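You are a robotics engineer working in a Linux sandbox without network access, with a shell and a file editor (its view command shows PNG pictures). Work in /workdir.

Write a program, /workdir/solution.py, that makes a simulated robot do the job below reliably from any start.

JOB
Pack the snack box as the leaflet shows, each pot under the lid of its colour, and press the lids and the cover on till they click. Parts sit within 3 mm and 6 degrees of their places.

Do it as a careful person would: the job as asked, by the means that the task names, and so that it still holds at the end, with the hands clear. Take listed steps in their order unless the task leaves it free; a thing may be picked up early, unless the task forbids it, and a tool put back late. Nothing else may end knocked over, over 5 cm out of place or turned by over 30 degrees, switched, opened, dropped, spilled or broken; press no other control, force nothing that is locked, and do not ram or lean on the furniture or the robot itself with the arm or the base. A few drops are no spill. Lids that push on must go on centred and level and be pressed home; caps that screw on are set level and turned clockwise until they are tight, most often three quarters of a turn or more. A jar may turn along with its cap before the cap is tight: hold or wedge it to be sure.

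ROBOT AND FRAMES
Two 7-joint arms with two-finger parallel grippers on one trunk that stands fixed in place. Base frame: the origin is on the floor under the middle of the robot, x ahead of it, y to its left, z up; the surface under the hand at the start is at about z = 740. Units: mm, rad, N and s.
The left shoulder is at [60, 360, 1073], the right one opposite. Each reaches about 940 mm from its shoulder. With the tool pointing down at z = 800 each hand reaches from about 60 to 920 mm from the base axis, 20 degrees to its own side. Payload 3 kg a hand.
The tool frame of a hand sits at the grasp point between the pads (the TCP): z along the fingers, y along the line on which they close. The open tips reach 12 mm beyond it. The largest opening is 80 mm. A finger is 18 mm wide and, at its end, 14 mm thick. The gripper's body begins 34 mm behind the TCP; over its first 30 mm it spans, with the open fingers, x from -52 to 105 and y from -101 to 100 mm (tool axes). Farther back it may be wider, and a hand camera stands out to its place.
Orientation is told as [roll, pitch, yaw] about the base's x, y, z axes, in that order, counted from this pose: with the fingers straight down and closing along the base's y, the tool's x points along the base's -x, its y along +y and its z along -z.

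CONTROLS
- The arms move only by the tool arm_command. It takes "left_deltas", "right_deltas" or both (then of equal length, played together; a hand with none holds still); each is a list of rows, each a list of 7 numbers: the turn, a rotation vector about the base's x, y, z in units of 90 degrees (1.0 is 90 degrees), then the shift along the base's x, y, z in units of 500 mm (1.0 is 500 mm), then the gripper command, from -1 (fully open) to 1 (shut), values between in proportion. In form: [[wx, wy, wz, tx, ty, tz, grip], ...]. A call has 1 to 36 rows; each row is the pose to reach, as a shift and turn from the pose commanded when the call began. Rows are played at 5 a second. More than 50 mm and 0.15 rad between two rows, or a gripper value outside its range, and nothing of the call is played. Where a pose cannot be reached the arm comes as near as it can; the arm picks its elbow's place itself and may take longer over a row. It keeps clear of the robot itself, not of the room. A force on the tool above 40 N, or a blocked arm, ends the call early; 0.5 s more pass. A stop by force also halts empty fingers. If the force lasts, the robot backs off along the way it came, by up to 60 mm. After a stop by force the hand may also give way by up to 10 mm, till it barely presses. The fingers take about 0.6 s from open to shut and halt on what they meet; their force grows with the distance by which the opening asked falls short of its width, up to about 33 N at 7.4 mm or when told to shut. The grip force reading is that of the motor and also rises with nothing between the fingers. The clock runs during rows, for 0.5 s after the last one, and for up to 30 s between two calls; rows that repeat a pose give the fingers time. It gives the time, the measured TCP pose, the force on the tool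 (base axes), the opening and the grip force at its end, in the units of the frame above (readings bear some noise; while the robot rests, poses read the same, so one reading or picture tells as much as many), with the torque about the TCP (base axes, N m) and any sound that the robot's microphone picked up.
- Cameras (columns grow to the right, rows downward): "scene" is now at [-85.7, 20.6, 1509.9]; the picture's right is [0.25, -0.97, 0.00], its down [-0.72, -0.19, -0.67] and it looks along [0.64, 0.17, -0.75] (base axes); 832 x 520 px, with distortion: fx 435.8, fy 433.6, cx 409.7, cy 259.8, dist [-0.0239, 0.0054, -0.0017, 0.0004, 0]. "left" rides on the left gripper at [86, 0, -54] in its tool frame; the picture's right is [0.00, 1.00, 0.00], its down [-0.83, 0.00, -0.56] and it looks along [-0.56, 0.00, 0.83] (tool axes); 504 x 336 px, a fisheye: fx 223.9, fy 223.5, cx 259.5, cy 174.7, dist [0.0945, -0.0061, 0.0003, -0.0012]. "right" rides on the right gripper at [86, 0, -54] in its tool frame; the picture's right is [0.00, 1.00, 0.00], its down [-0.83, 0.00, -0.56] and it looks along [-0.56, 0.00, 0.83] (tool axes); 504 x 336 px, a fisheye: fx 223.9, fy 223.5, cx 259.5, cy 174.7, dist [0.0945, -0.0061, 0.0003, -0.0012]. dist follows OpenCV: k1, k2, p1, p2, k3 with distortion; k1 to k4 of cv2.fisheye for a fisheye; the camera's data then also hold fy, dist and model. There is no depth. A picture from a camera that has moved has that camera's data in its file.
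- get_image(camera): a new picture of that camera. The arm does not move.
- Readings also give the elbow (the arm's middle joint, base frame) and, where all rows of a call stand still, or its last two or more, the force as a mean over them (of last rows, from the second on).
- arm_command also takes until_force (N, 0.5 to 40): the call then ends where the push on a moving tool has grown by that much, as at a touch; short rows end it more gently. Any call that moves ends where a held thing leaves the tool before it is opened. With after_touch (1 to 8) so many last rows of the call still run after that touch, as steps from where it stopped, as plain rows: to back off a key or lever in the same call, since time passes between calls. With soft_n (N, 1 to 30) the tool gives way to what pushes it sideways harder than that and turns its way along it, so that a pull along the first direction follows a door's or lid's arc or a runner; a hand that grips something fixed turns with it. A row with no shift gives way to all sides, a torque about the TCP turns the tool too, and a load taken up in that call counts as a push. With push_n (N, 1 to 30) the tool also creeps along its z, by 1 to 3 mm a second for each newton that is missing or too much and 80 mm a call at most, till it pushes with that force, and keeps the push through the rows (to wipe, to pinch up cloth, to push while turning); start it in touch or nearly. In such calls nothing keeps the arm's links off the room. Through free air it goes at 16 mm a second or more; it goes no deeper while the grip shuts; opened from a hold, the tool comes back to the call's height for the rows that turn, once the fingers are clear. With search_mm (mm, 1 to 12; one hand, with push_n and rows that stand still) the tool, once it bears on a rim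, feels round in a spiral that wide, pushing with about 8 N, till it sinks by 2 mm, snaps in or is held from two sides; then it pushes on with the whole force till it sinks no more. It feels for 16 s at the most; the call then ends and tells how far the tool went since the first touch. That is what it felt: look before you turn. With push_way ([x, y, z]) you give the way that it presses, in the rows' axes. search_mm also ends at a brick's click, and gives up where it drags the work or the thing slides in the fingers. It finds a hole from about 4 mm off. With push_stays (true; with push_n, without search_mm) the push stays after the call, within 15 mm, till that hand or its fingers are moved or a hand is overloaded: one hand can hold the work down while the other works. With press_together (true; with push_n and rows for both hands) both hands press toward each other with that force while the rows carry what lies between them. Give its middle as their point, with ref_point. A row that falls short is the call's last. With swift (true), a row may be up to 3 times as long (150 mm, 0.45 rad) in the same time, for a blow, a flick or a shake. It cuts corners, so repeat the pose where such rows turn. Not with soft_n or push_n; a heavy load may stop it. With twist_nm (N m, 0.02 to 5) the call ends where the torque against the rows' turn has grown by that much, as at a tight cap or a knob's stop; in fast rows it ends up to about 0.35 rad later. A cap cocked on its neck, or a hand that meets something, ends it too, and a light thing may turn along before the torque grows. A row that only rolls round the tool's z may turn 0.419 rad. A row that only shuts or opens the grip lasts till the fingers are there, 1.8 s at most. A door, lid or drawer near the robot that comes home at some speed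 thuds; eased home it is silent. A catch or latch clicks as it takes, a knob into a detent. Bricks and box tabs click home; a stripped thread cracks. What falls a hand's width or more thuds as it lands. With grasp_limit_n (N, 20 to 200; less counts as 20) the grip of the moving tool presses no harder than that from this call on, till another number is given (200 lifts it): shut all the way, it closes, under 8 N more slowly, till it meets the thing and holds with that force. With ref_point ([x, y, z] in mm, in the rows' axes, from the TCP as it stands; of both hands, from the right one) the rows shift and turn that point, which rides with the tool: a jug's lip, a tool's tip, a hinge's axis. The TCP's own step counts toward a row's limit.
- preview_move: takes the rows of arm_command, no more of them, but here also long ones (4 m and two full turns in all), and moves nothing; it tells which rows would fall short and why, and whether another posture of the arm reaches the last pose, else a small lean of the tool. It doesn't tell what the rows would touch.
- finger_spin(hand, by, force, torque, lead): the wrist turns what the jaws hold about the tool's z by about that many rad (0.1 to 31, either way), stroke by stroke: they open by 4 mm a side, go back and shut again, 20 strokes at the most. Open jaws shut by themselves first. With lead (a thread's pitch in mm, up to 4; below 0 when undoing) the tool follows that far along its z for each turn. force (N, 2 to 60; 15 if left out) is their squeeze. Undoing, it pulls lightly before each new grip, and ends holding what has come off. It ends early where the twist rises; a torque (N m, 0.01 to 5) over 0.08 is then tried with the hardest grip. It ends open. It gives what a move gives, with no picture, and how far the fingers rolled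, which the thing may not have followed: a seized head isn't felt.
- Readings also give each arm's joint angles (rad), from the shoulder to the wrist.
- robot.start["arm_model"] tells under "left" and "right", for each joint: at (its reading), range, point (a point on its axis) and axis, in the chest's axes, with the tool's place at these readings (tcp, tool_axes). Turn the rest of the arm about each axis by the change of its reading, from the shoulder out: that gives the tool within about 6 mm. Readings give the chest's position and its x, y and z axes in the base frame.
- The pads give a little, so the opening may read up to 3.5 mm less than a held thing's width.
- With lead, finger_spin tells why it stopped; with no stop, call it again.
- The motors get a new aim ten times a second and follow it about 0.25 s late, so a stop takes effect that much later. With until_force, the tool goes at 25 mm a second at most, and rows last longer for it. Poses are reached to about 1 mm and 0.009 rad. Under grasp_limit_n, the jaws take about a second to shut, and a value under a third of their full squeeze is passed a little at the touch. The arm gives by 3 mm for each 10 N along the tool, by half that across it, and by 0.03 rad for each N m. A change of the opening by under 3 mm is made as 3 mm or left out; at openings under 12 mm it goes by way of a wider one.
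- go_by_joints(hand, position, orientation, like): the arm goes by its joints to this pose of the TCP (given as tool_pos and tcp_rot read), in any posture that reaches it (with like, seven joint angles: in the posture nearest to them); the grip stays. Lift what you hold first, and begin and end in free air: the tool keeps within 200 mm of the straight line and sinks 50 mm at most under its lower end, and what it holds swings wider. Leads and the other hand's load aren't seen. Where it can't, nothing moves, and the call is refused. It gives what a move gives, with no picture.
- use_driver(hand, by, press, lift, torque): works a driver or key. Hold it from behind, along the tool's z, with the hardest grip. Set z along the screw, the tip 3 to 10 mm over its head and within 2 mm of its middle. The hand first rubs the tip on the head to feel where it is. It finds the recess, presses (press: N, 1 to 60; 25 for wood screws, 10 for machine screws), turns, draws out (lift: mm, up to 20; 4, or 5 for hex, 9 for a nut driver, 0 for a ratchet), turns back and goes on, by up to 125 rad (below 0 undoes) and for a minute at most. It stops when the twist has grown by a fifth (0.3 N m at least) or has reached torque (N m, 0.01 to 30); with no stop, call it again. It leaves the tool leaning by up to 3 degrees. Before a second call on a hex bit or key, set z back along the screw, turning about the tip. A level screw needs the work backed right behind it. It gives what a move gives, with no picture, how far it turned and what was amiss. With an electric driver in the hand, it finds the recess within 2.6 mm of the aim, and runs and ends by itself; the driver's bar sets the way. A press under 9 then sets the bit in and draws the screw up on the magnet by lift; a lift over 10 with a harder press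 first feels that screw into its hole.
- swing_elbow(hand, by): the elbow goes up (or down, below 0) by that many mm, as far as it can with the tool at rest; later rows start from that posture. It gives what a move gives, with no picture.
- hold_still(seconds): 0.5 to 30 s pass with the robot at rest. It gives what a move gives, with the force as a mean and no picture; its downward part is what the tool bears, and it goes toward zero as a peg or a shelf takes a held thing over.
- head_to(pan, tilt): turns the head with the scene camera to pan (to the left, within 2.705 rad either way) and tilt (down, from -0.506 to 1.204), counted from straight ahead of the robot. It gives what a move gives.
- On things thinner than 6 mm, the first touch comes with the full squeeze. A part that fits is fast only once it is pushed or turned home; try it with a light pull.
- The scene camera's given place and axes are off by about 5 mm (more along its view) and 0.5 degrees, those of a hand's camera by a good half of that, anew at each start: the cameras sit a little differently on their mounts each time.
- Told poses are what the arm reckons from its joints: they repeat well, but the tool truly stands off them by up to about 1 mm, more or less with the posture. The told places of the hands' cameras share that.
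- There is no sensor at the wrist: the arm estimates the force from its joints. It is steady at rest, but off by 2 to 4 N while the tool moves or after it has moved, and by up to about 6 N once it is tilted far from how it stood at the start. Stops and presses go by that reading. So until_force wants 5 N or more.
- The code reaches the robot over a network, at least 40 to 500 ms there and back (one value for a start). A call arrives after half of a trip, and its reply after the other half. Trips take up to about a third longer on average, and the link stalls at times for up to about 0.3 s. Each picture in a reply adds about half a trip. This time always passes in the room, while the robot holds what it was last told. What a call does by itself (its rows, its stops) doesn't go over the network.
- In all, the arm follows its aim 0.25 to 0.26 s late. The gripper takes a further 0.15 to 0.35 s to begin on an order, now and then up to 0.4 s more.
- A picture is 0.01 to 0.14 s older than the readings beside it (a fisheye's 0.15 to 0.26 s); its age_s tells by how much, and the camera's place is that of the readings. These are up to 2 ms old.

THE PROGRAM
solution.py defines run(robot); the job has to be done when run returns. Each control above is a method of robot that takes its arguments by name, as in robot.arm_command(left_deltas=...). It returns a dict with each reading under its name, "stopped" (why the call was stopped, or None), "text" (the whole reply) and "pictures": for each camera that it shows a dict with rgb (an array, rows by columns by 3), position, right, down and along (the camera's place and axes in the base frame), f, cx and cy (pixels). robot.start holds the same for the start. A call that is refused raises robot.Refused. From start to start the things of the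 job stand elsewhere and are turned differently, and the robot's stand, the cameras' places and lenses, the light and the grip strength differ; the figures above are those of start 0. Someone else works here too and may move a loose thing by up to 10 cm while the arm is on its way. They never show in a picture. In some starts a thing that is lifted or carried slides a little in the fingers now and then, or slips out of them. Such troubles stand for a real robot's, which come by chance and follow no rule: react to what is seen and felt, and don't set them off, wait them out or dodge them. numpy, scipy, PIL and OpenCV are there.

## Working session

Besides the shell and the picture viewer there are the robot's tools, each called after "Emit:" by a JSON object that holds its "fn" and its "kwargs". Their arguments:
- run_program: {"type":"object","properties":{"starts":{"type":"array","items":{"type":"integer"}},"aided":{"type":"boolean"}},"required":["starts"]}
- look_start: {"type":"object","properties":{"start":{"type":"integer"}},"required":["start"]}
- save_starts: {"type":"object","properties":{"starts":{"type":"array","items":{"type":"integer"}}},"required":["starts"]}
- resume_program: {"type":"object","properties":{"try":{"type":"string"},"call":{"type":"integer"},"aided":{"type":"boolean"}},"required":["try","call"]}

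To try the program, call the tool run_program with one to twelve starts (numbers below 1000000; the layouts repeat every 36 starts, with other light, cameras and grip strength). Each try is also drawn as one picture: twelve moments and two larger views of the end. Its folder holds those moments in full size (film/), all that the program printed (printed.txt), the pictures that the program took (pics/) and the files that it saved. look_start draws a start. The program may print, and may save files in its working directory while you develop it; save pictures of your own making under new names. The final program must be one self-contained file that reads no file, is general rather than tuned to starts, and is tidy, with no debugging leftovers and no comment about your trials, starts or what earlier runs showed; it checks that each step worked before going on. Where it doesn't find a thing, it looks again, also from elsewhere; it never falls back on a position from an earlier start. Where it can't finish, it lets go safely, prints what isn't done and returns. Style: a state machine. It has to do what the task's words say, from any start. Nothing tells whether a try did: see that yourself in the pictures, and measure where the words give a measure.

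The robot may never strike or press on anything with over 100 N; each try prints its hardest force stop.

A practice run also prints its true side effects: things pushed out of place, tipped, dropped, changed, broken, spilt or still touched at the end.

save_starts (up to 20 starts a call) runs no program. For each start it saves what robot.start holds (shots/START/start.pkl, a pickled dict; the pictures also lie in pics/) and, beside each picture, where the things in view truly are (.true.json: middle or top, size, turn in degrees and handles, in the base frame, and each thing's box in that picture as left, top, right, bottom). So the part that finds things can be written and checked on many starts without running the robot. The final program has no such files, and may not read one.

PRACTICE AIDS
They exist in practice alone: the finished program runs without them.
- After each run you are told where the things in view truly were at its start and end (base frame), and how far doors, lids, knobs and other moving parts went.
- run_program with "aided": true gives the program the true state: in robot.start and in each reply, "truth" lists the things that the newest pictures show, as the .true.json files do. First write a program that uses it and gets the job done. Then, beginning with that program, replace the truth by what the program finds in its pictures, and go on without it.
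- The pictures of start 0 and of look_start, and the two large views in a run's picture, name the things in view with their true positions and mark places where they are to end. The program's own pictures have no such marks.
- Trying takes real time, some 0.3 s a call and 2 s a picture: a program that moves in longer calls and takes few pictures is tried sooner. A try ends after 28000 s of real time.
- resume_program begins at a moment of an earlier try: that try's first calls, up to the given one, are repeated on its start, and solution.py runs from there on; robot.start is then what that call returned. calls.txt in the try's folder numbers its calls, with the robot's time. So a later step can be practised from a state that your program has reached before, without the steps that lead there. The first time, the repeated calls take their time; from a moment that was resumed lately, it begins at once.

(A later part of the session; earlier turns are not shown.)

```bash
cd /workdir; ls; wc -l src/*; cat /tmp/bash_jobs.1000/04202423ef1e/rc 2>/dev/null; cat src/a_geom.py
```

```text
dev
pics
runs
shots
solution.py
src
start0
v
  149 src/a_geom.py
  159 src/b_parts.py
  150 src/c_view.py
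  111 src/d_fit.py
  142 src/e_arm.py
  189 src/f_plan.py
  900 total
"""Packs the snack box as its leaflet shows.

Every part is a set of convex solids. Its pose comes from fitting the outline of those solids
to the pictures. A state machine takes the parts in the leaflet's order: find, grasp, carry,
set in, press, check. Units are mm, rad and N; poses are 4 x 4 matrices in the base frame.
"""
import itertools
from dataclasses import dataclass, field

import cv2
import numpy as np
from scipy.spatial import ConvexHull
from scipy.spatial.transform import Rotation

PI = np.pi
X, Y, Z = np.eye(3)
TABLE = 740.0


# ---------------------------------------------------------------- geometry

def norm(v):
    return np.linalg.norm(v, axis=-1)


def unit(v):
    return v / np.maximum(norm(v), 1e-12)[..., None]


def wrap(angle):
    return (angle + PI) % (2 * PI) - PI


def turned(vector):
    return cv2.Rodrigues(np.array(vector, float))[0]


def turn_of(matrix):
    return Rotation.from_matrix(matrix[:3, :3]).as_rotvec()


def pose(place=(0, 0, 0), turn=(0, 0, 0)):
    result = np.eye(4)
    result[:3, :3], result[:3, 3] = turned(turn), place
    return result


def frame(place, y, z):
    result = np.eye(4)
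    result[:3] = np.column_stack([np.cross(y, z), y, z, place])
    return result


def inverse(at):
    result = np.eye(4)
    result[:3, :3], result[:3, 3] = at[:3, :3].T, -at[:3, :3].T @ at[:3, 3]
    return result


def apply(at, points):
    return np.asarray(points, float) @ at[:3, :3].T + at[:3, 3]


def raised(at, height):
    return pose(height * Z) @ at


def nudged(at, twist, pivot):
    """The pose after a shift (twist[:3]) and a turn (twist[3:]) about the pivot."""
    return pose(pivot + twist[:3], twist[3:]) @ pose(-pivot) @ at


def lean(axis):
    return np.arccos(np.clip(axis[2], -1, 1))


def heading(vector):
    return np.arctan2(vector[1], vector[0])


def bearing(angle):
    return np.array([np.cos(angle), np.sin(angle), 0.0])


def grid(xs, ys, step, z=0.0):
    return np.stack(np.meshgrid(np.arange(*xs, step), np.arange(*ys, step), z), -1).reshape(-1, 3)


class Solid:
    """The convex hull of some points."""

    def __init__(self, points):
        self.points = np.asarray(points, float)
        hull = ConvexHull(self.points)
        facet, corner = np.nonzero(hull.neighbors > np.arange(len(hull.simplices))[:, None])
        sides = hull.equations[[facet, hull.neighbors[facet, corner]]]
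        ends = hull.simplices[facet[:, None], (corner[:, None] + [1, 2]) % 3]
        bent = (sides[0, :, :3] * sides[1, :, :3]).sum(1) < 1 - 1e-7
        self.sides, self.edges = sides[:, bent], ends[bent]
        self.planes = np.unique(hull.equations.round(5), axis=0)
        self.low, self.high = self.points.min(0), self.points.max(0)
        self.middle = self.points.mean(0)
        self.radius = norm(self.points - self.middle).max()

    def gap(self, points):
        """How far each point is outside, at least; negative inside."""
        return (points @ self.planes[:, :3].T + self.planes[:, 3]).max(-1)

    def outline(self, eye, step):
        """Points of the outline seen from the eye, `step` rad apart, and their outward normals."""
        front = self.sides @ np.append(eye, 1) > 0
        a, b = self.points[self.edges[front[0] != front[1]].T] - eye
        arcs = norm(unit(a) - unit(b))
        marks = np.arange(step / 2, arcs.sum(), step)
        edge = np.searchsorted(arcs.cumsum(), marks)
        share = ((arcs.cumsum()[edge] - marks) / arcs[edge])[:, None]
        points = eye + share * a[edge] + (1 - share) * b[edge]
        normals = unit(np.cross(a[edge], b[edge]))
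        return points, normals * np.sign((normals * (points - self.middle)).sum(1))[:, None]

    def entry(self, eye, points):
        """Where the ray from the eye (0) through each point (1) enters; inf where it misses."""
        result = np.full(len(points), np.inf)
        near = norm(np.cross(unit(points - eye), self.middle - eye)) < self.radius
        if near.any():
            slope = (points[near] - eye) @ self.planes[:, :3].T + 1e-12
            cross = -(self.planes @ np.append(eye, 1)) / slope
            enter = np.where(slope < 0, cross, 0).max(1)
            leave = np.where(slope > 0, cross, np.inf).min(1)
            result[near] = np.where(np.maximum(enter, 0) < leave, enter, np.inf)
        return result


def block(xs, ys, zs, radius=0.0):
    """Points of a cuboid with rounded edges."""
    ball = unit(np.array([v for v in itertools.product((0, 0.5, 1), repeat=3) if max(v) == 1]))
    corners = []
    for signs in itertools.product((0, 1), repeat=3):
        way = 2 * np.array(signs) - 1
        corner = np.array([span[s] for span, s in zip((xs, ys, zs), signs)]) - way * radius
        corners.append(corner + way * radius * ball if radius else [corner])
    return np.vstack(corners)


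def lathe(*profile, half=(0, 0), at=(0, 0)):
    """Points of rings (radius, z), drawn apart into rounded oblongs by `half`."""
    ways = np.array([bearing(a)[:2] for a in (np.arange(40) + 0.5) * PI / 20])
    return np.vstack([np.column_stack([r * ways + np.sign(ways) * half + at, np.full(40, z)])
                      for r, z in profile])
```

```bash
cd /workdir; cat src/b_parts.py
```

```text
# ---------------------------------------------------------------- the things

def span(half):
    return -half, half


def spins(count):
    return [pose(turn=2 * PI * k / count * Z) for k in range(count)]


def skin(solid, spacing):
    """Points all over the surface of a solid, about `spacing` apart."""
    axes = [np.linspace(a, b, int((b - a) / spacing + 1.99)) for a, b in zip(solid.low, solid.high)]
    points = np.stack(np.meshgrid(*axes), -1).reshape(-1, 3)
    points = points[np.abs(solid.gap(points)) < 0.7 * spacing]
    for _ in range(3):
        heights = points @ solid.planes[:, :3].T + solid.planes[:, 3]
        points = points - solid.planes[heights.argmax(1), :3] * heights.max(1, keepdims=True)
    return points


class Shape:
    """`solids` make the coloured outline; `bulk` is what stands in the way."""

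    def __init__(self, colour, solids, bulk=None):
        self.colour = colour
        self.solids = [Solid(points) for points in solids]
        self.bulk = self.solids if bulk is None else [Solid(points) for points in bulk]
        corners = np.vstack(solids)
        self.middle = (corners.min(0) + corners.max(0)) / 2
        self.radius = norm(corners - self.middle).max()
        self.corners = np.vstack([solid.points for solid in self.bulk])
        self.skin = np.vstack([skin(solid, 8) for solid in self.bulk])
        inner = np.vstack([s.middle + (skin(s, 6) - s.middle) * np.clip(1 - 5 / (s.high - s.low), 0.2, 0.9)
                           for s in self.solids])
        marks = [inner[0]]
        while len(marks) < 28:
            marks.append(inner[norm(inner[:, None] - marks).min(1).argmax()])
        self.marks = np.array(marks)


def resting(shape, turn, floor=TABLE):
    """The pose at that turn with its middle over the origin and its lowest point on the floor."""
    at = turn @ pose(-shape.middle)
    return raised(at, floor - apply(at, shape.corners)[:, 2].min())


def box_shape():
    """The box: its x runs toward the cutlery bay."""
    outside = [lathe((3.7, 0), (5.2, 1.5), (5.2, 18.7), (4.7, 19.8), (3.7, 20.2), half=(114.3, 61.2)),
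               lathe((4.2, 17), (4.2, 26.2), (3.7, 27.2), (2.7, 27.7), half=(112.5, 59.45))]
    bulk = [block(span(120), span(67), (0, 4))]
    for side in (-1, 1):
        bulk += [block(sorted((113 * side, 117 * side)), span(64), (0, 30)),
                 block(span(117), sorted((60 * side, 64 * side)), (0, 30))]
    bulk += [block((x, x + 4), span(60), (0, 30)) for x in (15, 43)]
    bulk += [block((52, 108), (y - 3, y + 3), (0, 28)) for y in (6, -46)]
    return Shape("teal", outside, bulk)


def divider_shape(colour, half, bridge):
    wings = [block(sorted((2.5 * side, half * side)), span(2.05), (0, 30), 0.5) for side in (-1, 1)]
    return Shape(colour, wings + [block(span(8), span(2.05), bridge, 0.5)])


def cutlery_shape(colour, *head):
    return Shape(colour, [block((-57, 18), span(7), (0, 12), 3.2), block((16, 24), span(4.5), (5, 8))] + list(head))


def cover_shape():
    """Only the handle has a colour."""
    handle = [block(span(49.9), span(8.75), (60.5, 73), 3.9)]
    handle += [block(sorted((36.6 * side, 47.3 * side)), span(7.5), (44.2, 65)) for side in (-1, 1)]
    return Shape("teal", handle, handle + [block(span(120.5), span(67.5), (0, 44.2))])


@dataclass
class Rest:
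    """A way in which a part can lie, its long axis along x, and how it is gripped then."""
    turn: np.ndarray
    pads: float             # height of the middle of the pads
    width: float            # between the pads
    alongs: tuple = (0,)    # where along x it may be gripped, best first


@dataclass(eq=False)
class Kind:
    """How a sort of part is handled. Its long axis is its x, and upright it stands on z = 0."""
    rests: list             # upright first
    twins: list             # turns that leave it the same
    entry: float            # how far above its seat it comes to the mouth
    round: bool = False
    clicks: bool = False


def bar_rests(upright, on_side, alongs):
    return [Rest(pose(turn=quarters * PI / 2 * X), *grip, alongs)
            for quarters, grip in ((0, upright), (2, upright), (1, on_side), (3, on_side))]


OVER = pose(turn=PI * X)
HALF_TURNS = spins(2) + [raised(spin @ OVER, 46.1) for spin in spins(2)]
DIVIDER = Kind(bar_rests((23, 4), (4, 30), (0, 16, -16, 34, -34, 48, -48)), spins(2), 31)
ICE = Kind(bar_rests((39, 22.5), (14, 46), (0, 20, -20, 42, -42))[::2], HALF_TURNS, 27)
CUTLERY = Kind(bar_rests((11.5, 14), (11.5, 12), (-16, -24, -6, -34, -46, 8)), spins(1), 8)
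POT = Kind([Rest(pose(), 41, 54), Rest(OVER, 34, 48), Rest(pose(turn=1.69 * Y), 25, 52, (9, -9))],
           spins(24), 31, round=True)
LID = Kind([Rest(pose(), 10.5, 55.5), Rest(OVER, 10.5, 55.5)], spins(24), 7, round=True, clicks=True)
COVER = Kind([Rest(pose(), 66, 18)], spins(2), 36, clicks=True)


@dataclass(eq=False)
class Thing:
    name: str
    shape: Shape
    kind: Kind = None
    seat: np.ndarray = None         # its place in the frame of the box
    base: "Thing" = None            # the pot of a lid
    at: np.ndarray = None           # where it is, if that is known
    packed: bool = False
    tumbled: bool = False           # it may lie any way up
    tries: int = 0

    def solids(self):
        return [] if self.at is None else [(solid, self.at) for solid in self.shape.bulk]


def packing_list():
    """The parts in the order of the leaflet."""
    across = PI / 2 * Z
    bowl = lathe((1, 9.1), (0.85, 6.4), (0.4, 3.7)) * (19.9, 11.4, 1) + (36.3, 0, 0)
    tines = [block((34, 56.8), (y - 2.3, y + 2.3), (4.6, 7.6), 0.8) for y in (-8.6, 0, 8.6)]
    parts = [
        Thing("white divider", divider_shape("white", 63.5, (0, 15)), DIVIDER, pose((-49, 0, 4))),
        Thing("yellow divider", divider_shape("yellow", 59.5, (15, 30)), DIVIDER, pose((-49, 0, 4), across)),
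        Thing("ice pack", Shape("blue", [block(span(58.5), span(11.3), (0, 46.1), 5.5)]), ICE,
              pose((31, 0, 4), across)),
        Thing("spoon", cutlery_shape("green", bowl), CUTLERY, pose((64, 0, 28), across)),
        Thing("fork", cutlery_shape("orange", block((22, 38), span(10.9), (4.6, 7.6), 1), *tines), CUTLERY,
              pose((96, 0, 28), across)),
    ]
    cells = {"red": (-82, 31), "green": (-16, 31), "yellow": (-82, -31), "purple": (-16, -31)}
    cup = [lathe((21, 0), (23, 2), (25.6, 36)), lathe((27, 35), (27, 36.4), (23.5, 44))]
    disc = [lathe((27.6, 0), (27.6, 9.3), (26.8, 10.2))]
    pots = [Thing(f"{colour} pot", Shape(colour, cup), POT, pose((*cell, 4))) for colour, cell in cells.items()]
    lids = [Thing(f"{pot.shape.colour} lid", Shape(pot.shape.colour, disc), LID, raised(pot.seat, 38.5), pot)
            for pot in pots]
    return parts + pots + lids + [Thing("cover", cover_shape(), COVER, pose((0, 0, 19)))]


def leaflet_shape():
    """The leaflet's board, leaning back toward its x."""
    return Shape("white", [apply(pose(turn=0.43 * Y), block((0, 5), span(215), (0, 310)))])


def drainer_shape():
    return Shape("white", [block(span(50), span(35), (0, 13))])
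```

```bash
cd /workdir; cat src/c_view.py src/d_fit.py
```

```text
# ---------------------------------------------------------------- pictures

WOOD = np.array([0.16, -0.36])      # log of red and of blue over green, after white balance
HUES = {                            # middle and half width of the hue in degrees, least saturation
    "red": (25, 20, 0.24), "orange": (53, 13, 0.31), "yellow": (80, 12, 0.29),
    "green": (143, 32, 0.14), "teal": (198, 15, 0.13), "blue": (232, 18, 0.08),
    "purple": (298, 42, 0.06),
}


def ramp(value):
    return np.clip(value + 0.5, 0, 1)


def likeness(rgb, colour):
    """How well each pixel has that colour, from 0 to 1."""
    total = rgb.sum(-1) + 15
    a = (rgb[..., 0] - rgb[..., 1]) / total
    b = (rgb[..., 0] + rgb[..., 1] - 2 * rgb[..., 2]) / total / 3 ** 0.5
    saturation = np.hypot(a, b)
    if colour == "white":
        return ramp((0.065 - np.hypot(a - 0.015, b - 0.04)) / 0.03) * ramp((total - 170) / 60)
    if colour == "wood":
        return ramp((0.07 - np.hypot(a - 0.065, b - 0.17)) / 0.03)
    hue, width, least = HUES[colour]
    off = np.abs(np.degrees(wrap(np.arctan2(b, a) - np.radians(hue))))
    return ramp((width - off) / 8) * ramp((saturation - least) / 0.06)


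def sample(image, pixels):
    flat = pixels.reshape(-1, 2).astype(np.float32)
    padded = np.vstack([flat, np.zeros((-len(flat) % 1024 or 1024, 2), np.float32)])
    values = cv2.remap(image, padded.reshape(-1, 1024, 2), None, cv2.INTER_LINEAR)
    return values.reshape((-1,) + image.shape[2:])[:len(flat)].reshape(pixels.shape[:-1] + image.shape[2:])


def camera_pose(picture):
    left, _, right = np.linalg.svd(np.column_stack([picture[key] for key in ("right", "down", "along")]))
    return frame(picture["position"], *(left @ right).T[1:])


class View:
    """A picture with its camera. `doubt` is how far off the camera may be (mm, rad);
    `screens` are the posed solids of the robot that hide a part of it."""

    def __init__(self, picture, mount, doubt, gains=None, screens=()):
        self.rgb = picture["rgb"].astype(np.float32)
        self.at = camera_pose(picture) @ mount
        self.tool = None
        self.focal = np.array([picture["f"], picture["fy"]])
        self.centre = np.array([picture["cx"], picture["cy"]])
        self.lens = picture["dist"]
        self.fisheye = picture["model"] == "fisheye"
        self.doubt = np.repeat(doubt, 3)
        self.screens = list(screens)
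        self.masks = {}
        self.gains = self.balance() if gains is None else gains
        self.rgb *= self.gains

    def balance(self):
        """Gains that give the table top its standard tint."""
        pixels, inside = self.project(grid((380, 800), (-400, 500), 8, TABLE))
        logs = np.log(sample(cv2.blur(self.rgb, (3, 3)), pixels[inside]) + 3)
        tints = logs[:, [0, 2]] - logs[:, [1]]
        crowd = (norm(tints[::20, None] - tints[::4]) < 0.06).sum(1) * (norm(tints[::20] - WOOD) < 0.3)
        tint = tints[::20][(crowd * np.exp(-3 * tints[::20, 1])).argmax()]
        red, blue = np.exp(WOOD - np.median(tints[norm(tints - tint) < 0.09], axis=0))
        return np.array([red, 1, blue], np.float32)

    def project(self, points, at=None):
        """Pixels of the points, and whether each lies in the picture."""
        x, y, z = np.moveaxis(apply(inverse(self.at if at is None else at), points), -1, 0)
        k = self.lens
        radius = np.hypot(x, y) + 1e-9
        angle = np.arctan2(radius, z)
        if self.fisheye:
            gain = angle * np.polyval([k[3], k[2], k[1], k[0], 1], np.minimum(angle, 1.3) ** 2) / radius
            u, v = gain * x, gain * y
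        else:
            a, b = x / np.maximum(z, radius / 3), y / np.maximum(z, radius / 3)
            square = a * a + b * b
            gain = np.polyval([k[4], k[1], k[0], 1], square)
            u = a * gain + 2 * k[2] * a * b + k[3] * (square + 2 * a * a)
            v = b * gain + 2 * k[3] * a * b + k[2] * (square + 2 * b * b)
        pixels = np.stack([u, v], -1) * self.focal + self.centre
        height, width = self.rgb.shape[:2]
        inside = (pixels > 2).all(-1) & (pixels < [width - 3, height - 3]).all(-1) & (angle < 1.0)
        return pixels, inside

    def mask(self, colour):
        if colour not in self.masks:
            self.masks[colour] = likeness(cv2.GaussianBlur(self.rgb, (0, 0), 0.6), colour).astype(np.float32)
        return self.masks[colour]

    def shows(self, points, colour):
        """The likeness to that colour at each point, and whether the point is in the picture."""
        pixels, inside = self.project(points)
        return sample(self.mask(colour), pixels) * inside, inside

    def hidden(self, points, others):
        """Whether the robot or one of the other (solid, pose) pairs stands before each point."""
        result = np.zeros(len(points), bool)
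        for solid, at in self.screens + others:
            back = inverse(at)
            result |= solid.entry(apply(back, self.at[:3, 3]), apply(back, points)) < 0.985
        return result

    def outline(self, shape, at, others, camera):
        """The visible outline of a shape: points, outward normals and mm per pixel."""
        eye = apply(inverse(at), camera[:3, 3])
        pixel = 1 / self.focal[0]
        step = np.clip(shape.radius / norm(eye - shape.middle) / 25, 1.5 * pixel, 4 * pixel)
        points, normals = [], []
        for solid in shape.solids:
            rim, out = solid.outline(eye, step)
            beyond = rim + out * norm(rim - eye)[:, None] * pixel * 1.5
            bare = np.ones(len(rim), bool)
            for other in shape.solids:
                if other is not solid:
                    bare &= np.isinf(other.entry(eye, beyond))
            points.append(rim[bare])
            normals.append(out[bare])
        points, normals = apply(at, np.vstack(points)), np.vstack(normals) @ at[:3, :3].T
        scale = norm(points - camera[:3, 3]) * pixel
        seen = self.project(points, camera)[1]
        for shift in (-2, 2):
            seen[seen] &= ~self.hidden((points + normals * scale[:, None] * shift)[seen], others)
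        return points[seen], normals[seen], scale[seen]

    def edges(self, points, normals, scale, colour, reach, camera):
        """Looks along each normal, `reach` pixels either way, for the end of that colour.
        Gives how many pixels out it lies, and whether there is one."""
        steps = np.arange(-reach - 4, reach + 4.1, 0.5)
        pixels, inside = self.project(points[:, None] + (normals * scale[:, None])[:, None] * steps[:, None], camera)
        like = sample(self.mask(colour), pixels)
        inner = np.maximum(like[:, 1:-15], (like[:, 3:-13] + like[:, 5:-11]) / 2)
        outer = (like[:, 11:-5] + like[:, 14:-2]) / 2
        fall = (inner - outer) * inside[:, 14:-2] * inside[:, 2:-14]
        sharp = like[:, 6:-10] - like[:, 10:-6]
        best = (np.minimum(fall, 0.7) + 0.4 * sharp - 0.25 * np.abs(steps[8:-8]) / reach).argmax(1)
        rows = np.arange(len(points))
        window = best[:, None] + np.arange(1, 16)
        colours = sample(self.rgb, pixels[rows[:, None], window])
        way = unit(colours[:, :5].mean(1) - colours[:, -5:].mean(1))
        slope = ((colours[:, :-2] - colours[:, 2:]) * way[:, None]).sum(-1) * np.hanning(19)[3:-3] ** 0.5
        weight = np.maximum(slope - 0.5 * slope.max(1, keepdims=True), 0) + 1e-9
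        offset = (weight * steps[window[:, 1:-1]]).sum(1) / weight.sum(1)
        return offset, fall[rows, best] > 0.4


# ---------------------------------------------------------------- finding things

FLAT = np.array([20, 20, 0.3, 0.002, 0.002, 0.4])       # how far a pose may be off: on the table,
FREE = np.array([15, 15, 15, 0.3, 0.3, 0.3])            # anywhere
WIDE, NARROW = (16, 10, 6, 3, 2), (7, 4, 2, 2)          # reach of the edge search, round by round


@dataclass
class Fit:
    at: np.ndarray
    support: float          # the share of the visible outline that the pictures bear out
    count: int              # on so many points
    cameras: list
    mount: np.ndarray


def fit(shape, guess, views, others=(), doubt=FLAT, reaches=WIDE, calibrate=False):
    """Moves the shape till its outline lies on the edges in the views. Each camera may give within
    its own doubt, and gloss may make all its edges seem a little in or out; with `calibrate` the
    cameras also share an unknown error of the mount."""
    others = list(others)
    pivot = apply(guess, shape.middle)
    spread = np.concatenate([doubt, [3, 3, 7, 0.008, 0.008, 0.008] if calibrate else np.full(6, 1e-6)]
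                            + [np.append(view.doubt, 0.4) for view in views])
    state = np.zeros(len(spread))

    def unpack():
        mount = pose(state[6:9], state[9:12])
        return (nudged(guess, state[:6], pivot), mount,
                [view.at @ mount @ pose(own[:3], own[3:6]) for view, own in zip(views, state[12:].reshape(-1, 7))])

    for reach in reaches:
        at, mount, cameras = unpack()
        rows, offsets, count = [np.zeros((0, len(state)))], [np.zeros(0)], 0
        for index, (view, camera) in enumerate(zip(views, cameras)):
            points, normals, scale = view.outline(shape, at, others, camera)
            if len(points) < 5:
                continue
            offset, found = view.edges(points, normals, scale, shape.colour, reach, camera)
            count += len(points)
            row = np.zeros((len(points), len(state)))
            row[:, :6] = np.hstack([normals, np.cross(points - pivot - state[:3], normals)])
            own = np.hstack([normals @ camera[:3, :3], np.cross(points - camera[:3, 3], normals) @ camera[:3, :3]])
            row[:, 6:12] = row[:, 12 + 7 * index:18 + 7 * index] = -own
            row[:, 18 + 7 * index] = scale
            rows.append((row / scale[:, None])[found])
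            offsets.append(offset[found] - state[18 + 7 * index])
        rows, offsets = np.vstack(rows) * spread, np.concatenate(offsets)
        step = np.zeros(len(state))
        for tolerance in np.geomspace(reach, max(0.7, reach / 5), 5):
            weight = 1 / (1 + ((offsets - rows @ step) / tolerance) ** 2) ** 2 / (1.5 * tolerance) ** 2
            step = np.linalg.solve(rows.T @ (rows * weight[:, None]) + np.eye(len(state)),
                                   rows.T @ (weight * offsets) - state / spread)
        state += step * spread
    at, mount, cameras = unpack()
    return Fit(at, (np.abs(offsets - rows @ step) < 1.1).sum() / max(count, 1), count, cameras, mount)


def agreement(points, views, colour):
    """The mean likeness to that colour over the views that have the points."""
    total, count = np.zeros(points.shape[:-1]), np.zeros(points.shape[:-1])
    for view in views:
        like, inside = view.shows(points, colour)
        total, count = total + like, count + inside
    return total / np.maximum(count + 0.3, 1)


def guesses(shape, starts, spots, views, count):
    """The likeliest of the `starts` poses shifted to the spots: those that lie on their colour."""
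    found = []
    for height in {round(apply(start, shape.middle)[2], 1) for start in starts}:
        middles = spots + height * Z
        like = agreement(middles, views, shape.colour)
        shifts = (middles * (1, 1, 0))[np.argsort(-like)[:min(400, (like > 0.15).sum())]]
        for start in starts:
            if len(shifts) and round(apply(start, shape.middle)[2], 1) == height:
                scores = agreement(apply(start, shape.marks) + shifts[:, None], views, shape.colour).mean(1)
                for _ in range(4):
                    best = scores.argmax()
                    found.append((scores[best], pose(shifts[best]) @ start))
                    scores[norm(shifts - shifts[best]) < 25] = 0
    kept = []
    for score, at in sorted(found, key=lambda entry: -entry[0]):
        if score > 0.2 and len(kept) < count and not any(alike(shape, at, other) for other in kept):
            kept.append(at)
    return kept


def alike(shape, one, other):
    """Whether two poses are so near each other that a fit from either ends the same."""
    distance = norm(apply(one, shape.marks) - apply(other, shape.marks))
    return distance.max() < 18


def find_leaflet(views):
    """The leaflet's foot is a straight line of its width with paper behind, and table before and beside it."""
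    paper = apply(pose(turn=0.43 * Y), [(0, y, z) for y in np.linspace(-205, 205, 14) for z in (8, 40)])
    table = [(-10, y, 0) for y in np.linspace(-205, 205, 14)]
    table += [(x, y, 0) for x in (-5, 15) for y in (-260, -245, -230, 230, 245, 260)]
    spots = grid((650, 1100), (-350, 550), 11, TABLE)
    spots = spots[agreement(spots + (10, 0, 15), views, "white") * agreement(spots - (15, 0, 0), views, "wood") > 0.05]
    best = 0.3, None
    for yaw in np.arange(-0.7, 0.71, 0.04) if len(spots) else ():
        turn = pose(turn=yaw * Z)
        scores = (agreement(apply(turn, paper) + spots[:, None], views, "white").mean(1)
                  * agreement(apply(turn, table) + spots[:, None], views, "wood").mean(1)) ** 0.5
        if scores.max() > best[0]:
            best = scores.max(), pose(spots[scores.argmax()]) @ turn
    return best[1]
```

```bash
cd /workdir; cat src/e_arm.py src/f_plan.py
```

```text
# ---------------------------------------------------------------- the arms

TIP = Solid(block(span(9), (0, 14), (-1, 12)))
SHANK = Solid(np.vstack([block(span(9), (0, 14), (-5, -1)), block(span(10), (8, 24), (-21, -20)),
                         block(span(10), (8, 30), (-35, -34))]))
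PALM = Solid(block(span(21), span(102), (-105, -34)))
HOUSINGS = [Solid(block((-53, -20), span(18), (-79, -41))), Solid(block((20, 112), span(14), (-100, -58))),
            Solid(block((74, 112), span(14), (-81, -46))), Solid(lathe((50, -105), (50, -250)))]
FINGER_SKIN = np.vstack([skin(TIP, 4.5), skin(SHANK, 6)])
BODY_SKIN = np.vstack([skin(PALM, 17)] + [skin(solid, 12) for solid in HOUSINGS[:3]] + [skin(HOUSINGS[3], 35)])


def finger_poses(opening):
    return [spin @ pose(opening / 2 * Y) for spin in spins(2)]


def hand_skin(opening):
    return np.vstack([BODY_SKIN] + [apply(at, FINGER_SKIN) for at in finger_poses(opening)])


def hand_solids(at, opening):
    return ([(solid, at @ finger) for finger in finger_poses(opening) for solid in (TIP, SHANK)]
            + [(solid, at) for solid in [PALM] + HOUSINGS])


class Reach:
    """What one arm can reach. The twist is the turn of its last joint."""

    def __init__(self, side):
        self.side = side
        self.sign = 1 if side == "left" else -1
        self.shoulder = np.array([60, 360 * self.sign, 1073])
        self.park = pose((400, 520 * self.sign, 1000), PI * Y)

    def outward(self, place, axis):
        way = place - 207 * axis - self.shoulder
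        way = unit(way - (way @ axis) * axis)
        return turned(axis * self.sign * PI / 4) @ way, way

    def twist(self, at):
        zero = self.outward(at[:3, 3], at[:3, 2])[0]
        return np.arctan2(at[:3, 0] @ np.cross(at[:3, 2], zero), -at[:3, 0] @ zero)

    def posed(self, place, axis, twist):
        x = -turned(-axis * twist) @ self.outward(place, axis)[0]
        return frame(place, np.cross(axis, x), axis)

    def slack(self, at):
        """How far the arm is from being stretched out; negative where the pose is out of reach."""
        if abs(self.twist(at)) > 2.68:
            return -1
        wrist = at[:3, 3] - 207 * at[:3, 2] - 88 * self.outward(at[:3, 3], at[:3, 2])[1]
        return 715 - norm(wrist - self.shoulder)

    def path(self, start, goal, step):
        """Poses up to `step` apart on a straight line, turning the way that the wrist allows."""
        swing = np.cross(start[:3, 2], goal[:3, 2])
        swing = unit(swing) * np.arctan2(norm(swing), start[:3, 2] @ goal[:3, 2])
        twists = self.twist(start), self.twist(goal)
        count = int(norm(goal[:3, 3] - start[:3, 3]) / step) + 1
        while True:
            poses = [self.posed((1 - s) * start[:3, 3] + s * goal[:3, 3], turned(s * swing) @ start[:3, 2],
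                                (1 - s) * twists[0] + s * twists[1]) for s in np.linspace(0, 1, count + 1)]
            turn = max(norm(turn_of(inverse(a) @ b)) for a, b in zip(poses, poses[1:]))
            if turn < 0.13 or count > 80:
                return poses[1:]
            count = int(count * turn / 0.125) + 1


class Arm(Reach):
    """One arm with its gripper and camera. Both arms share the newest readings."""

    def __init__(self, robot, side, readings):
        super().__init__(side)
        self.robot, self.readings = robot, readings
        self.opening = 80.0
        self.stop = None
        self.clicked = False
        self.eye = inverse(self.at) @ camera_pose(robot.start["pictures"][side])
        self.mount, self.doubt, self.gains = np.eye(4), (3, 0.006), None

    @property
    def at(self):
        at = pose(self.readings[self.side + "_tool_pos"])
        at[:3, :3] = Rotation.from_euler("xyz", self.readings[self.side + "_tcp_rot"]).as_matrix() * (-1, 1, -1)
        return at

    @property
    def width(self):
        return self.readings[self.side + "_grip_width"]

    @property
    def force(self):
        return np.array(self.readings[self.side + "_contact_force"])

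    def rows(self, base, poses):
        rows = [[*turn_of(at @ inverse(base)) / (PI / 2), *(at - base)[:3, 3] / 500, 1 - self.opening / 40]
                for at in poses]
        return {self.side + "_deltas": np.array(rows).tolist()}

    def play(self, poses, **options):
        """Goes through the poses, counted from where the tool stands. True if nothing stopped it."""
        base, poses = self.at, list(poses)
        while poses:
            count = len(list(itertools.takewhile(lambda at: norm(turn_of(at @ inverse(base))) < 2.8, poses[:36])))
            reply = self.robot.arm_command(**self.rows(base, poses[:count]), **options)
            self.readings.update(reply)
            self.stop = reply["stopped"]
            self.clicked |= "snap" in str(reply.get("heard"))
            if self.stop:
                return False
            base, poses = poses[count - 1], poses[count:]
        return True

    def move(self, *stops, step=35, feel=None):
        """Goes by the stops and comes to rest; with `feel` it ends at a touch of so many newtons."""
        poses = [self.at]
        for stop in stops:
            poses += self.path(poses[-1], stop, step)
        return self.play(poses[1:] + poses[-1:] * 2, **({"until_force": feel} if feel else {}))

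    def shift(self, by, step=10, feel=None):
        return self.move(pose(by) @ self.at, step=step, feel=feel)

    def open(self, opening, aside=0.0):
        """Sets the fingers (0 shuts them), while the tool goes `aside` along their line."""
        self.opening = float(np.clip(opening, 0, 80))
        return self.play([self.at] * 2 + [self.at @ pose(aside * Y)] * 4)

    def look(self):
        picture = self.robot.get_image(camera=self.side)["pictures"][self.side]
        tool = camera_pose(picture) @ inverse(self.eye)
        view = View(picture, self.mount, self.doubt, self.gains, hand_solids(tool, self.width - 2)[:5])
        view.tool, self.gains = tool, view.gains
        return view

    def facing(self, target, distance, yaw, tilt=0.0):
        """The tool pose at which the camera has the target that far off, in the middle of its picture."""
        tool = pose(turn=yaw * Z) @ pose(turn=(PI + tilt) * Y)
        return pose(target - apply(tool @ self.eye, distance * Z)) @ tool


# ---------------------------------------------------------------- planning

PITCHES = (0, 0.26, -0.26, 0.52, -0.52, 0.75, -0.75)


@dataclass(eq=False)
class Grasp:
    tool: np.ndarray        # the tool in the part's frame as the fingers come down
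    held: np.ndarray        # and once they have shut and drawn the part into line
    width: float
    openings: tuple         # roomiest first
    cost: float
    plain: bool             # straight from above on the upright part


def grasps_of(part):
    """The ways to grip a part, leaving out those that its twins give."""
    kind, result = part.kind, []
    for rest in kind.rests:
        back = inverse(resting(part.shape, rest.turn, 0))
        floor = 1.0 if rest.pads < 5 else 2.0
        slants = [(0, 0)]
        if kind is DIVIDER and rest.width < 5:
            slants += [(0, 0.12), (0, -0.12), (0, 0.24), (0, -0.24)]
        elif kind in (ICE, CUTLERY):
            slants += [(0.45, 0), (-0.45, 0), (0.8, 0), (-0.8, 0)]
        for (rank, along), pitch, flip, (skew, roll) in itertools.product(
                enumerate(rest.alongs), PITCHES, spins(2), slants):
            if skew and abs(pitch) < 0.5:
                continue
            turn = flip @ pose(turn=(PI + pitch) * Y) @ pose(-3.5 * Z)
            height = max(rest.pads, floor - apply(turn, TIP.points)[:, 2].min())
            if pitch and kind is not LID and height == rest.pads and rest.pads > 20:
                height -= 4
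            pads = back @ pose((along, 0, height))
            need = rest.width / np.cos(skew) + 18 * abs(np.tan(skew)) + 30 * abs(roll)
            result.append(Grasp(pads @ pose(turn=skew * Z + roll * X) @ turn, pads @ turn, rest.width,
                                tuple(min(need + spare, 80) for spare in (22, 14, 8)),
                                0.5 * rank + 4 * abs(pitch) + 10 * abs(skew) + 30 * abs(roll),
                                rest is kind.rests[0] and not skew and (not pitch or kind is DIVIDER)))
    return result


def twin_of(grasp, twin):
    return Grasp(twin @ grasp.tool, twin @ grasp.held, grasp.width, grasp.openings, grasp.cost, grasp.plain)


def cramp(gap, wanted):
    """The cost of having less room than wanted."""
    return 6 * max(0, 1 - gap / wanted) ** 2


@dataclass
class Pick:
    arm: Reach
    grasp: Grasp
    opening: float
    aim: str                # "pack", "stage" (set it down upright within reach) or "turn" (by the other hand)
    cost: float


class World:
    """The things as far as they are known, and the geometry of handling them."""

    def __init__(self, arms):
        self.arms = arms
        self.box = Thing("box", box_shape())
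        self.leaflet = Thing("leaflet", leaflet_shape())
        self.drainer = Thing("drainer", drainer_shape())
        self.parts = packing_list()
        self.things = [self.box, self.leaflet, self.drainer] + self.parts
        self.grasps = {part: grasps_of(part) for part in self.parts}
        self.spots = grid((400, 720), (-420, 561), 35)

    def other(self, arm):
        return next(other for other in self.arms if other is not arm)

    def solids(self, but=None):
        return [pair for thing in self.things if thing is not but for pair in thing.solids()]

    def gap(self, points, but=None):
        """The least distance, up to 30 mm, from the points to any thing but one."""
        least = 30.0
        middle = points.mean(0)
        size = norm(points - middle).max()
        for thing in self.things:
            if thing is not but and thing.at is not None:
                local = apply(inverse(thing.at), middle)
                if any(norm(local - solid.middle) < size + solid.radius + least for solid in thing.shape.bulk):
                    least = solid_gap(points, thing.solids(), least)
        return least

    def room(self, tool, opening, but=None):
        """The hand's least distance from things on its way straight down to that pose."""
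        points = apply(tool, hand_skin(opening))
        if points[:, 2].min() < TABLE + 0.5:
            return -1
        least = self.gap(points, but)
        return least if least < -1 else min([least] + [self.gap(points + up * Z, but) for up in (8, 18, 32, 55)])

    def seat(self, part):
        if part.base is None:
            return self.box.at @ part.seat
        return raised(pose(part.base.at[:3, 3] - apply(self.box.at, part.base.seat[:3, 3])) @ self.box.at, 0) @ part.seat

    def best_seating(self, part, arm, held, width, start):
        """The cost and the twin with which the arm, holding the part so, sets it in best."""
        best = np.inf, None
        for twin in part.kind.twins:
            tool = self.seat(part) @ twin @ held
            if lean(-tool[:3, 2]) < 0.8 and min(arm.slack(tool), arm.slack(raised(tool, 60))) > 5:
                cost = (0.3 * abs(arm.twist(tool) - arm.twist(start)) + 0.25 * arm.twist(tool) ** 2
                        + cramp(arm.slack(tool), 50))
                if cost < best[0]:
                    room = self.room(tool, width + 3, part)
                    if room > -2.5 and cost + cramp(room, 4) < best[0]:
                        best = cost + cramp(room, 4), twin
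        return best

    def options(self, part, at, plain=False):
        """(cost, arm, grasp) for all grasps of the part at that pose that an arm reaches, cheapest first."""
        result = []
        twins = np.array(part.kind.twins)
        for grasp in self.grasps[part]:
            if plain and not grasp.plain:
                continue
            tools = at @ twins @ grasp.tool
            for index in np.flatnonzero((tools[:, 2, 2] < -0.68) & (np.abs(tools[:, 2, 1]) < 0.35)):
                tool = tools[index]
                for arm in self.arms:
                    slack = arm.slack(tool)
                    if slack > 0:
                        cost = (grasp.cost + cramp(slack, 30) + 0.2 * arm.twist(tool) ** 2
                                + 8 * abs(tool[2, 1]) + norm(tool[:3, 3] - arm.shoulder) / 200)
                        result.append((cost, arm, twin_of(grasp, twins[index])))
        return sorted(result, key=lambda option: option[0])

    def opening_for(self, tool, grasp):
        """The cost of the room round that grasp, and the opening that gives most of it."""
        best = np.inf, None
        for opening in grasp.openings:
            room = self.room(tool, opening)
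            if room > 1:
                best = min(best, (cramp(room, 7), opening), key=lambda entry: entry[0])
            if room >= (opening - grasp.openings[-1]) / 2 + 2:
                break
        return best

    def direct_pick(self, part):
        """The best grasp with which one arm takes the part from where it is to its seat."""
        best = None
        for cost, arm, grasp in self.options(part, part.at, plain=True):
            if best and cost > best.cost - 0.5:
                break
            tool = part.at @ grasp.tool
            extra, opening = self.opening_for(tool, grasp)
            if opening:
                cost += extra + self.best_seating(part, arm, grasp.held, grasp.width, tool)[0]
                if cost < (best.cost if best else np.inf):
                    best = Pick(arm, grasp, opening, "pack", cost)
        return best

    def pick(self, part):
        """The best grasp of the part: one that packs it, else one that brings it nearer to that."""
        best = self.direct_pick(part)
        if best and best.cost < 16:
            return best
        for cost, arm, grasp in self.options(part, part.at):
            aim = "stage" if max(-(twin @ grasp.held)[2, 2] for twin in part.kind.twins[::len(part.kind.twins) // 2 or 1]) > 0.6 else "turn"
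            cost += 10 if aim == "stage" else 20
            if best and cost > best.cost:
                break
            extra, opening = self.opening_for(part.at @ grasp.tool, grasp)
            if opening and cost + extra < (best.cost if best else np.inf):
                best = Pick(arm, grasp, opening, aim, cost + extra)
        return best


def solid_gap(points, solids, least=30.0):
    """The least distance, up to `least`, from the points to the posed solids."""
    for solid, at in solids:
        local = apply(inverse(at), points)
        reach = max(least, 0)
        local = local[((local > solid.low - reach) & (local < solid.high + reach)).all(1)]
        if len(local):
            least = min(least, solid.gap(local).min())
    return least
```

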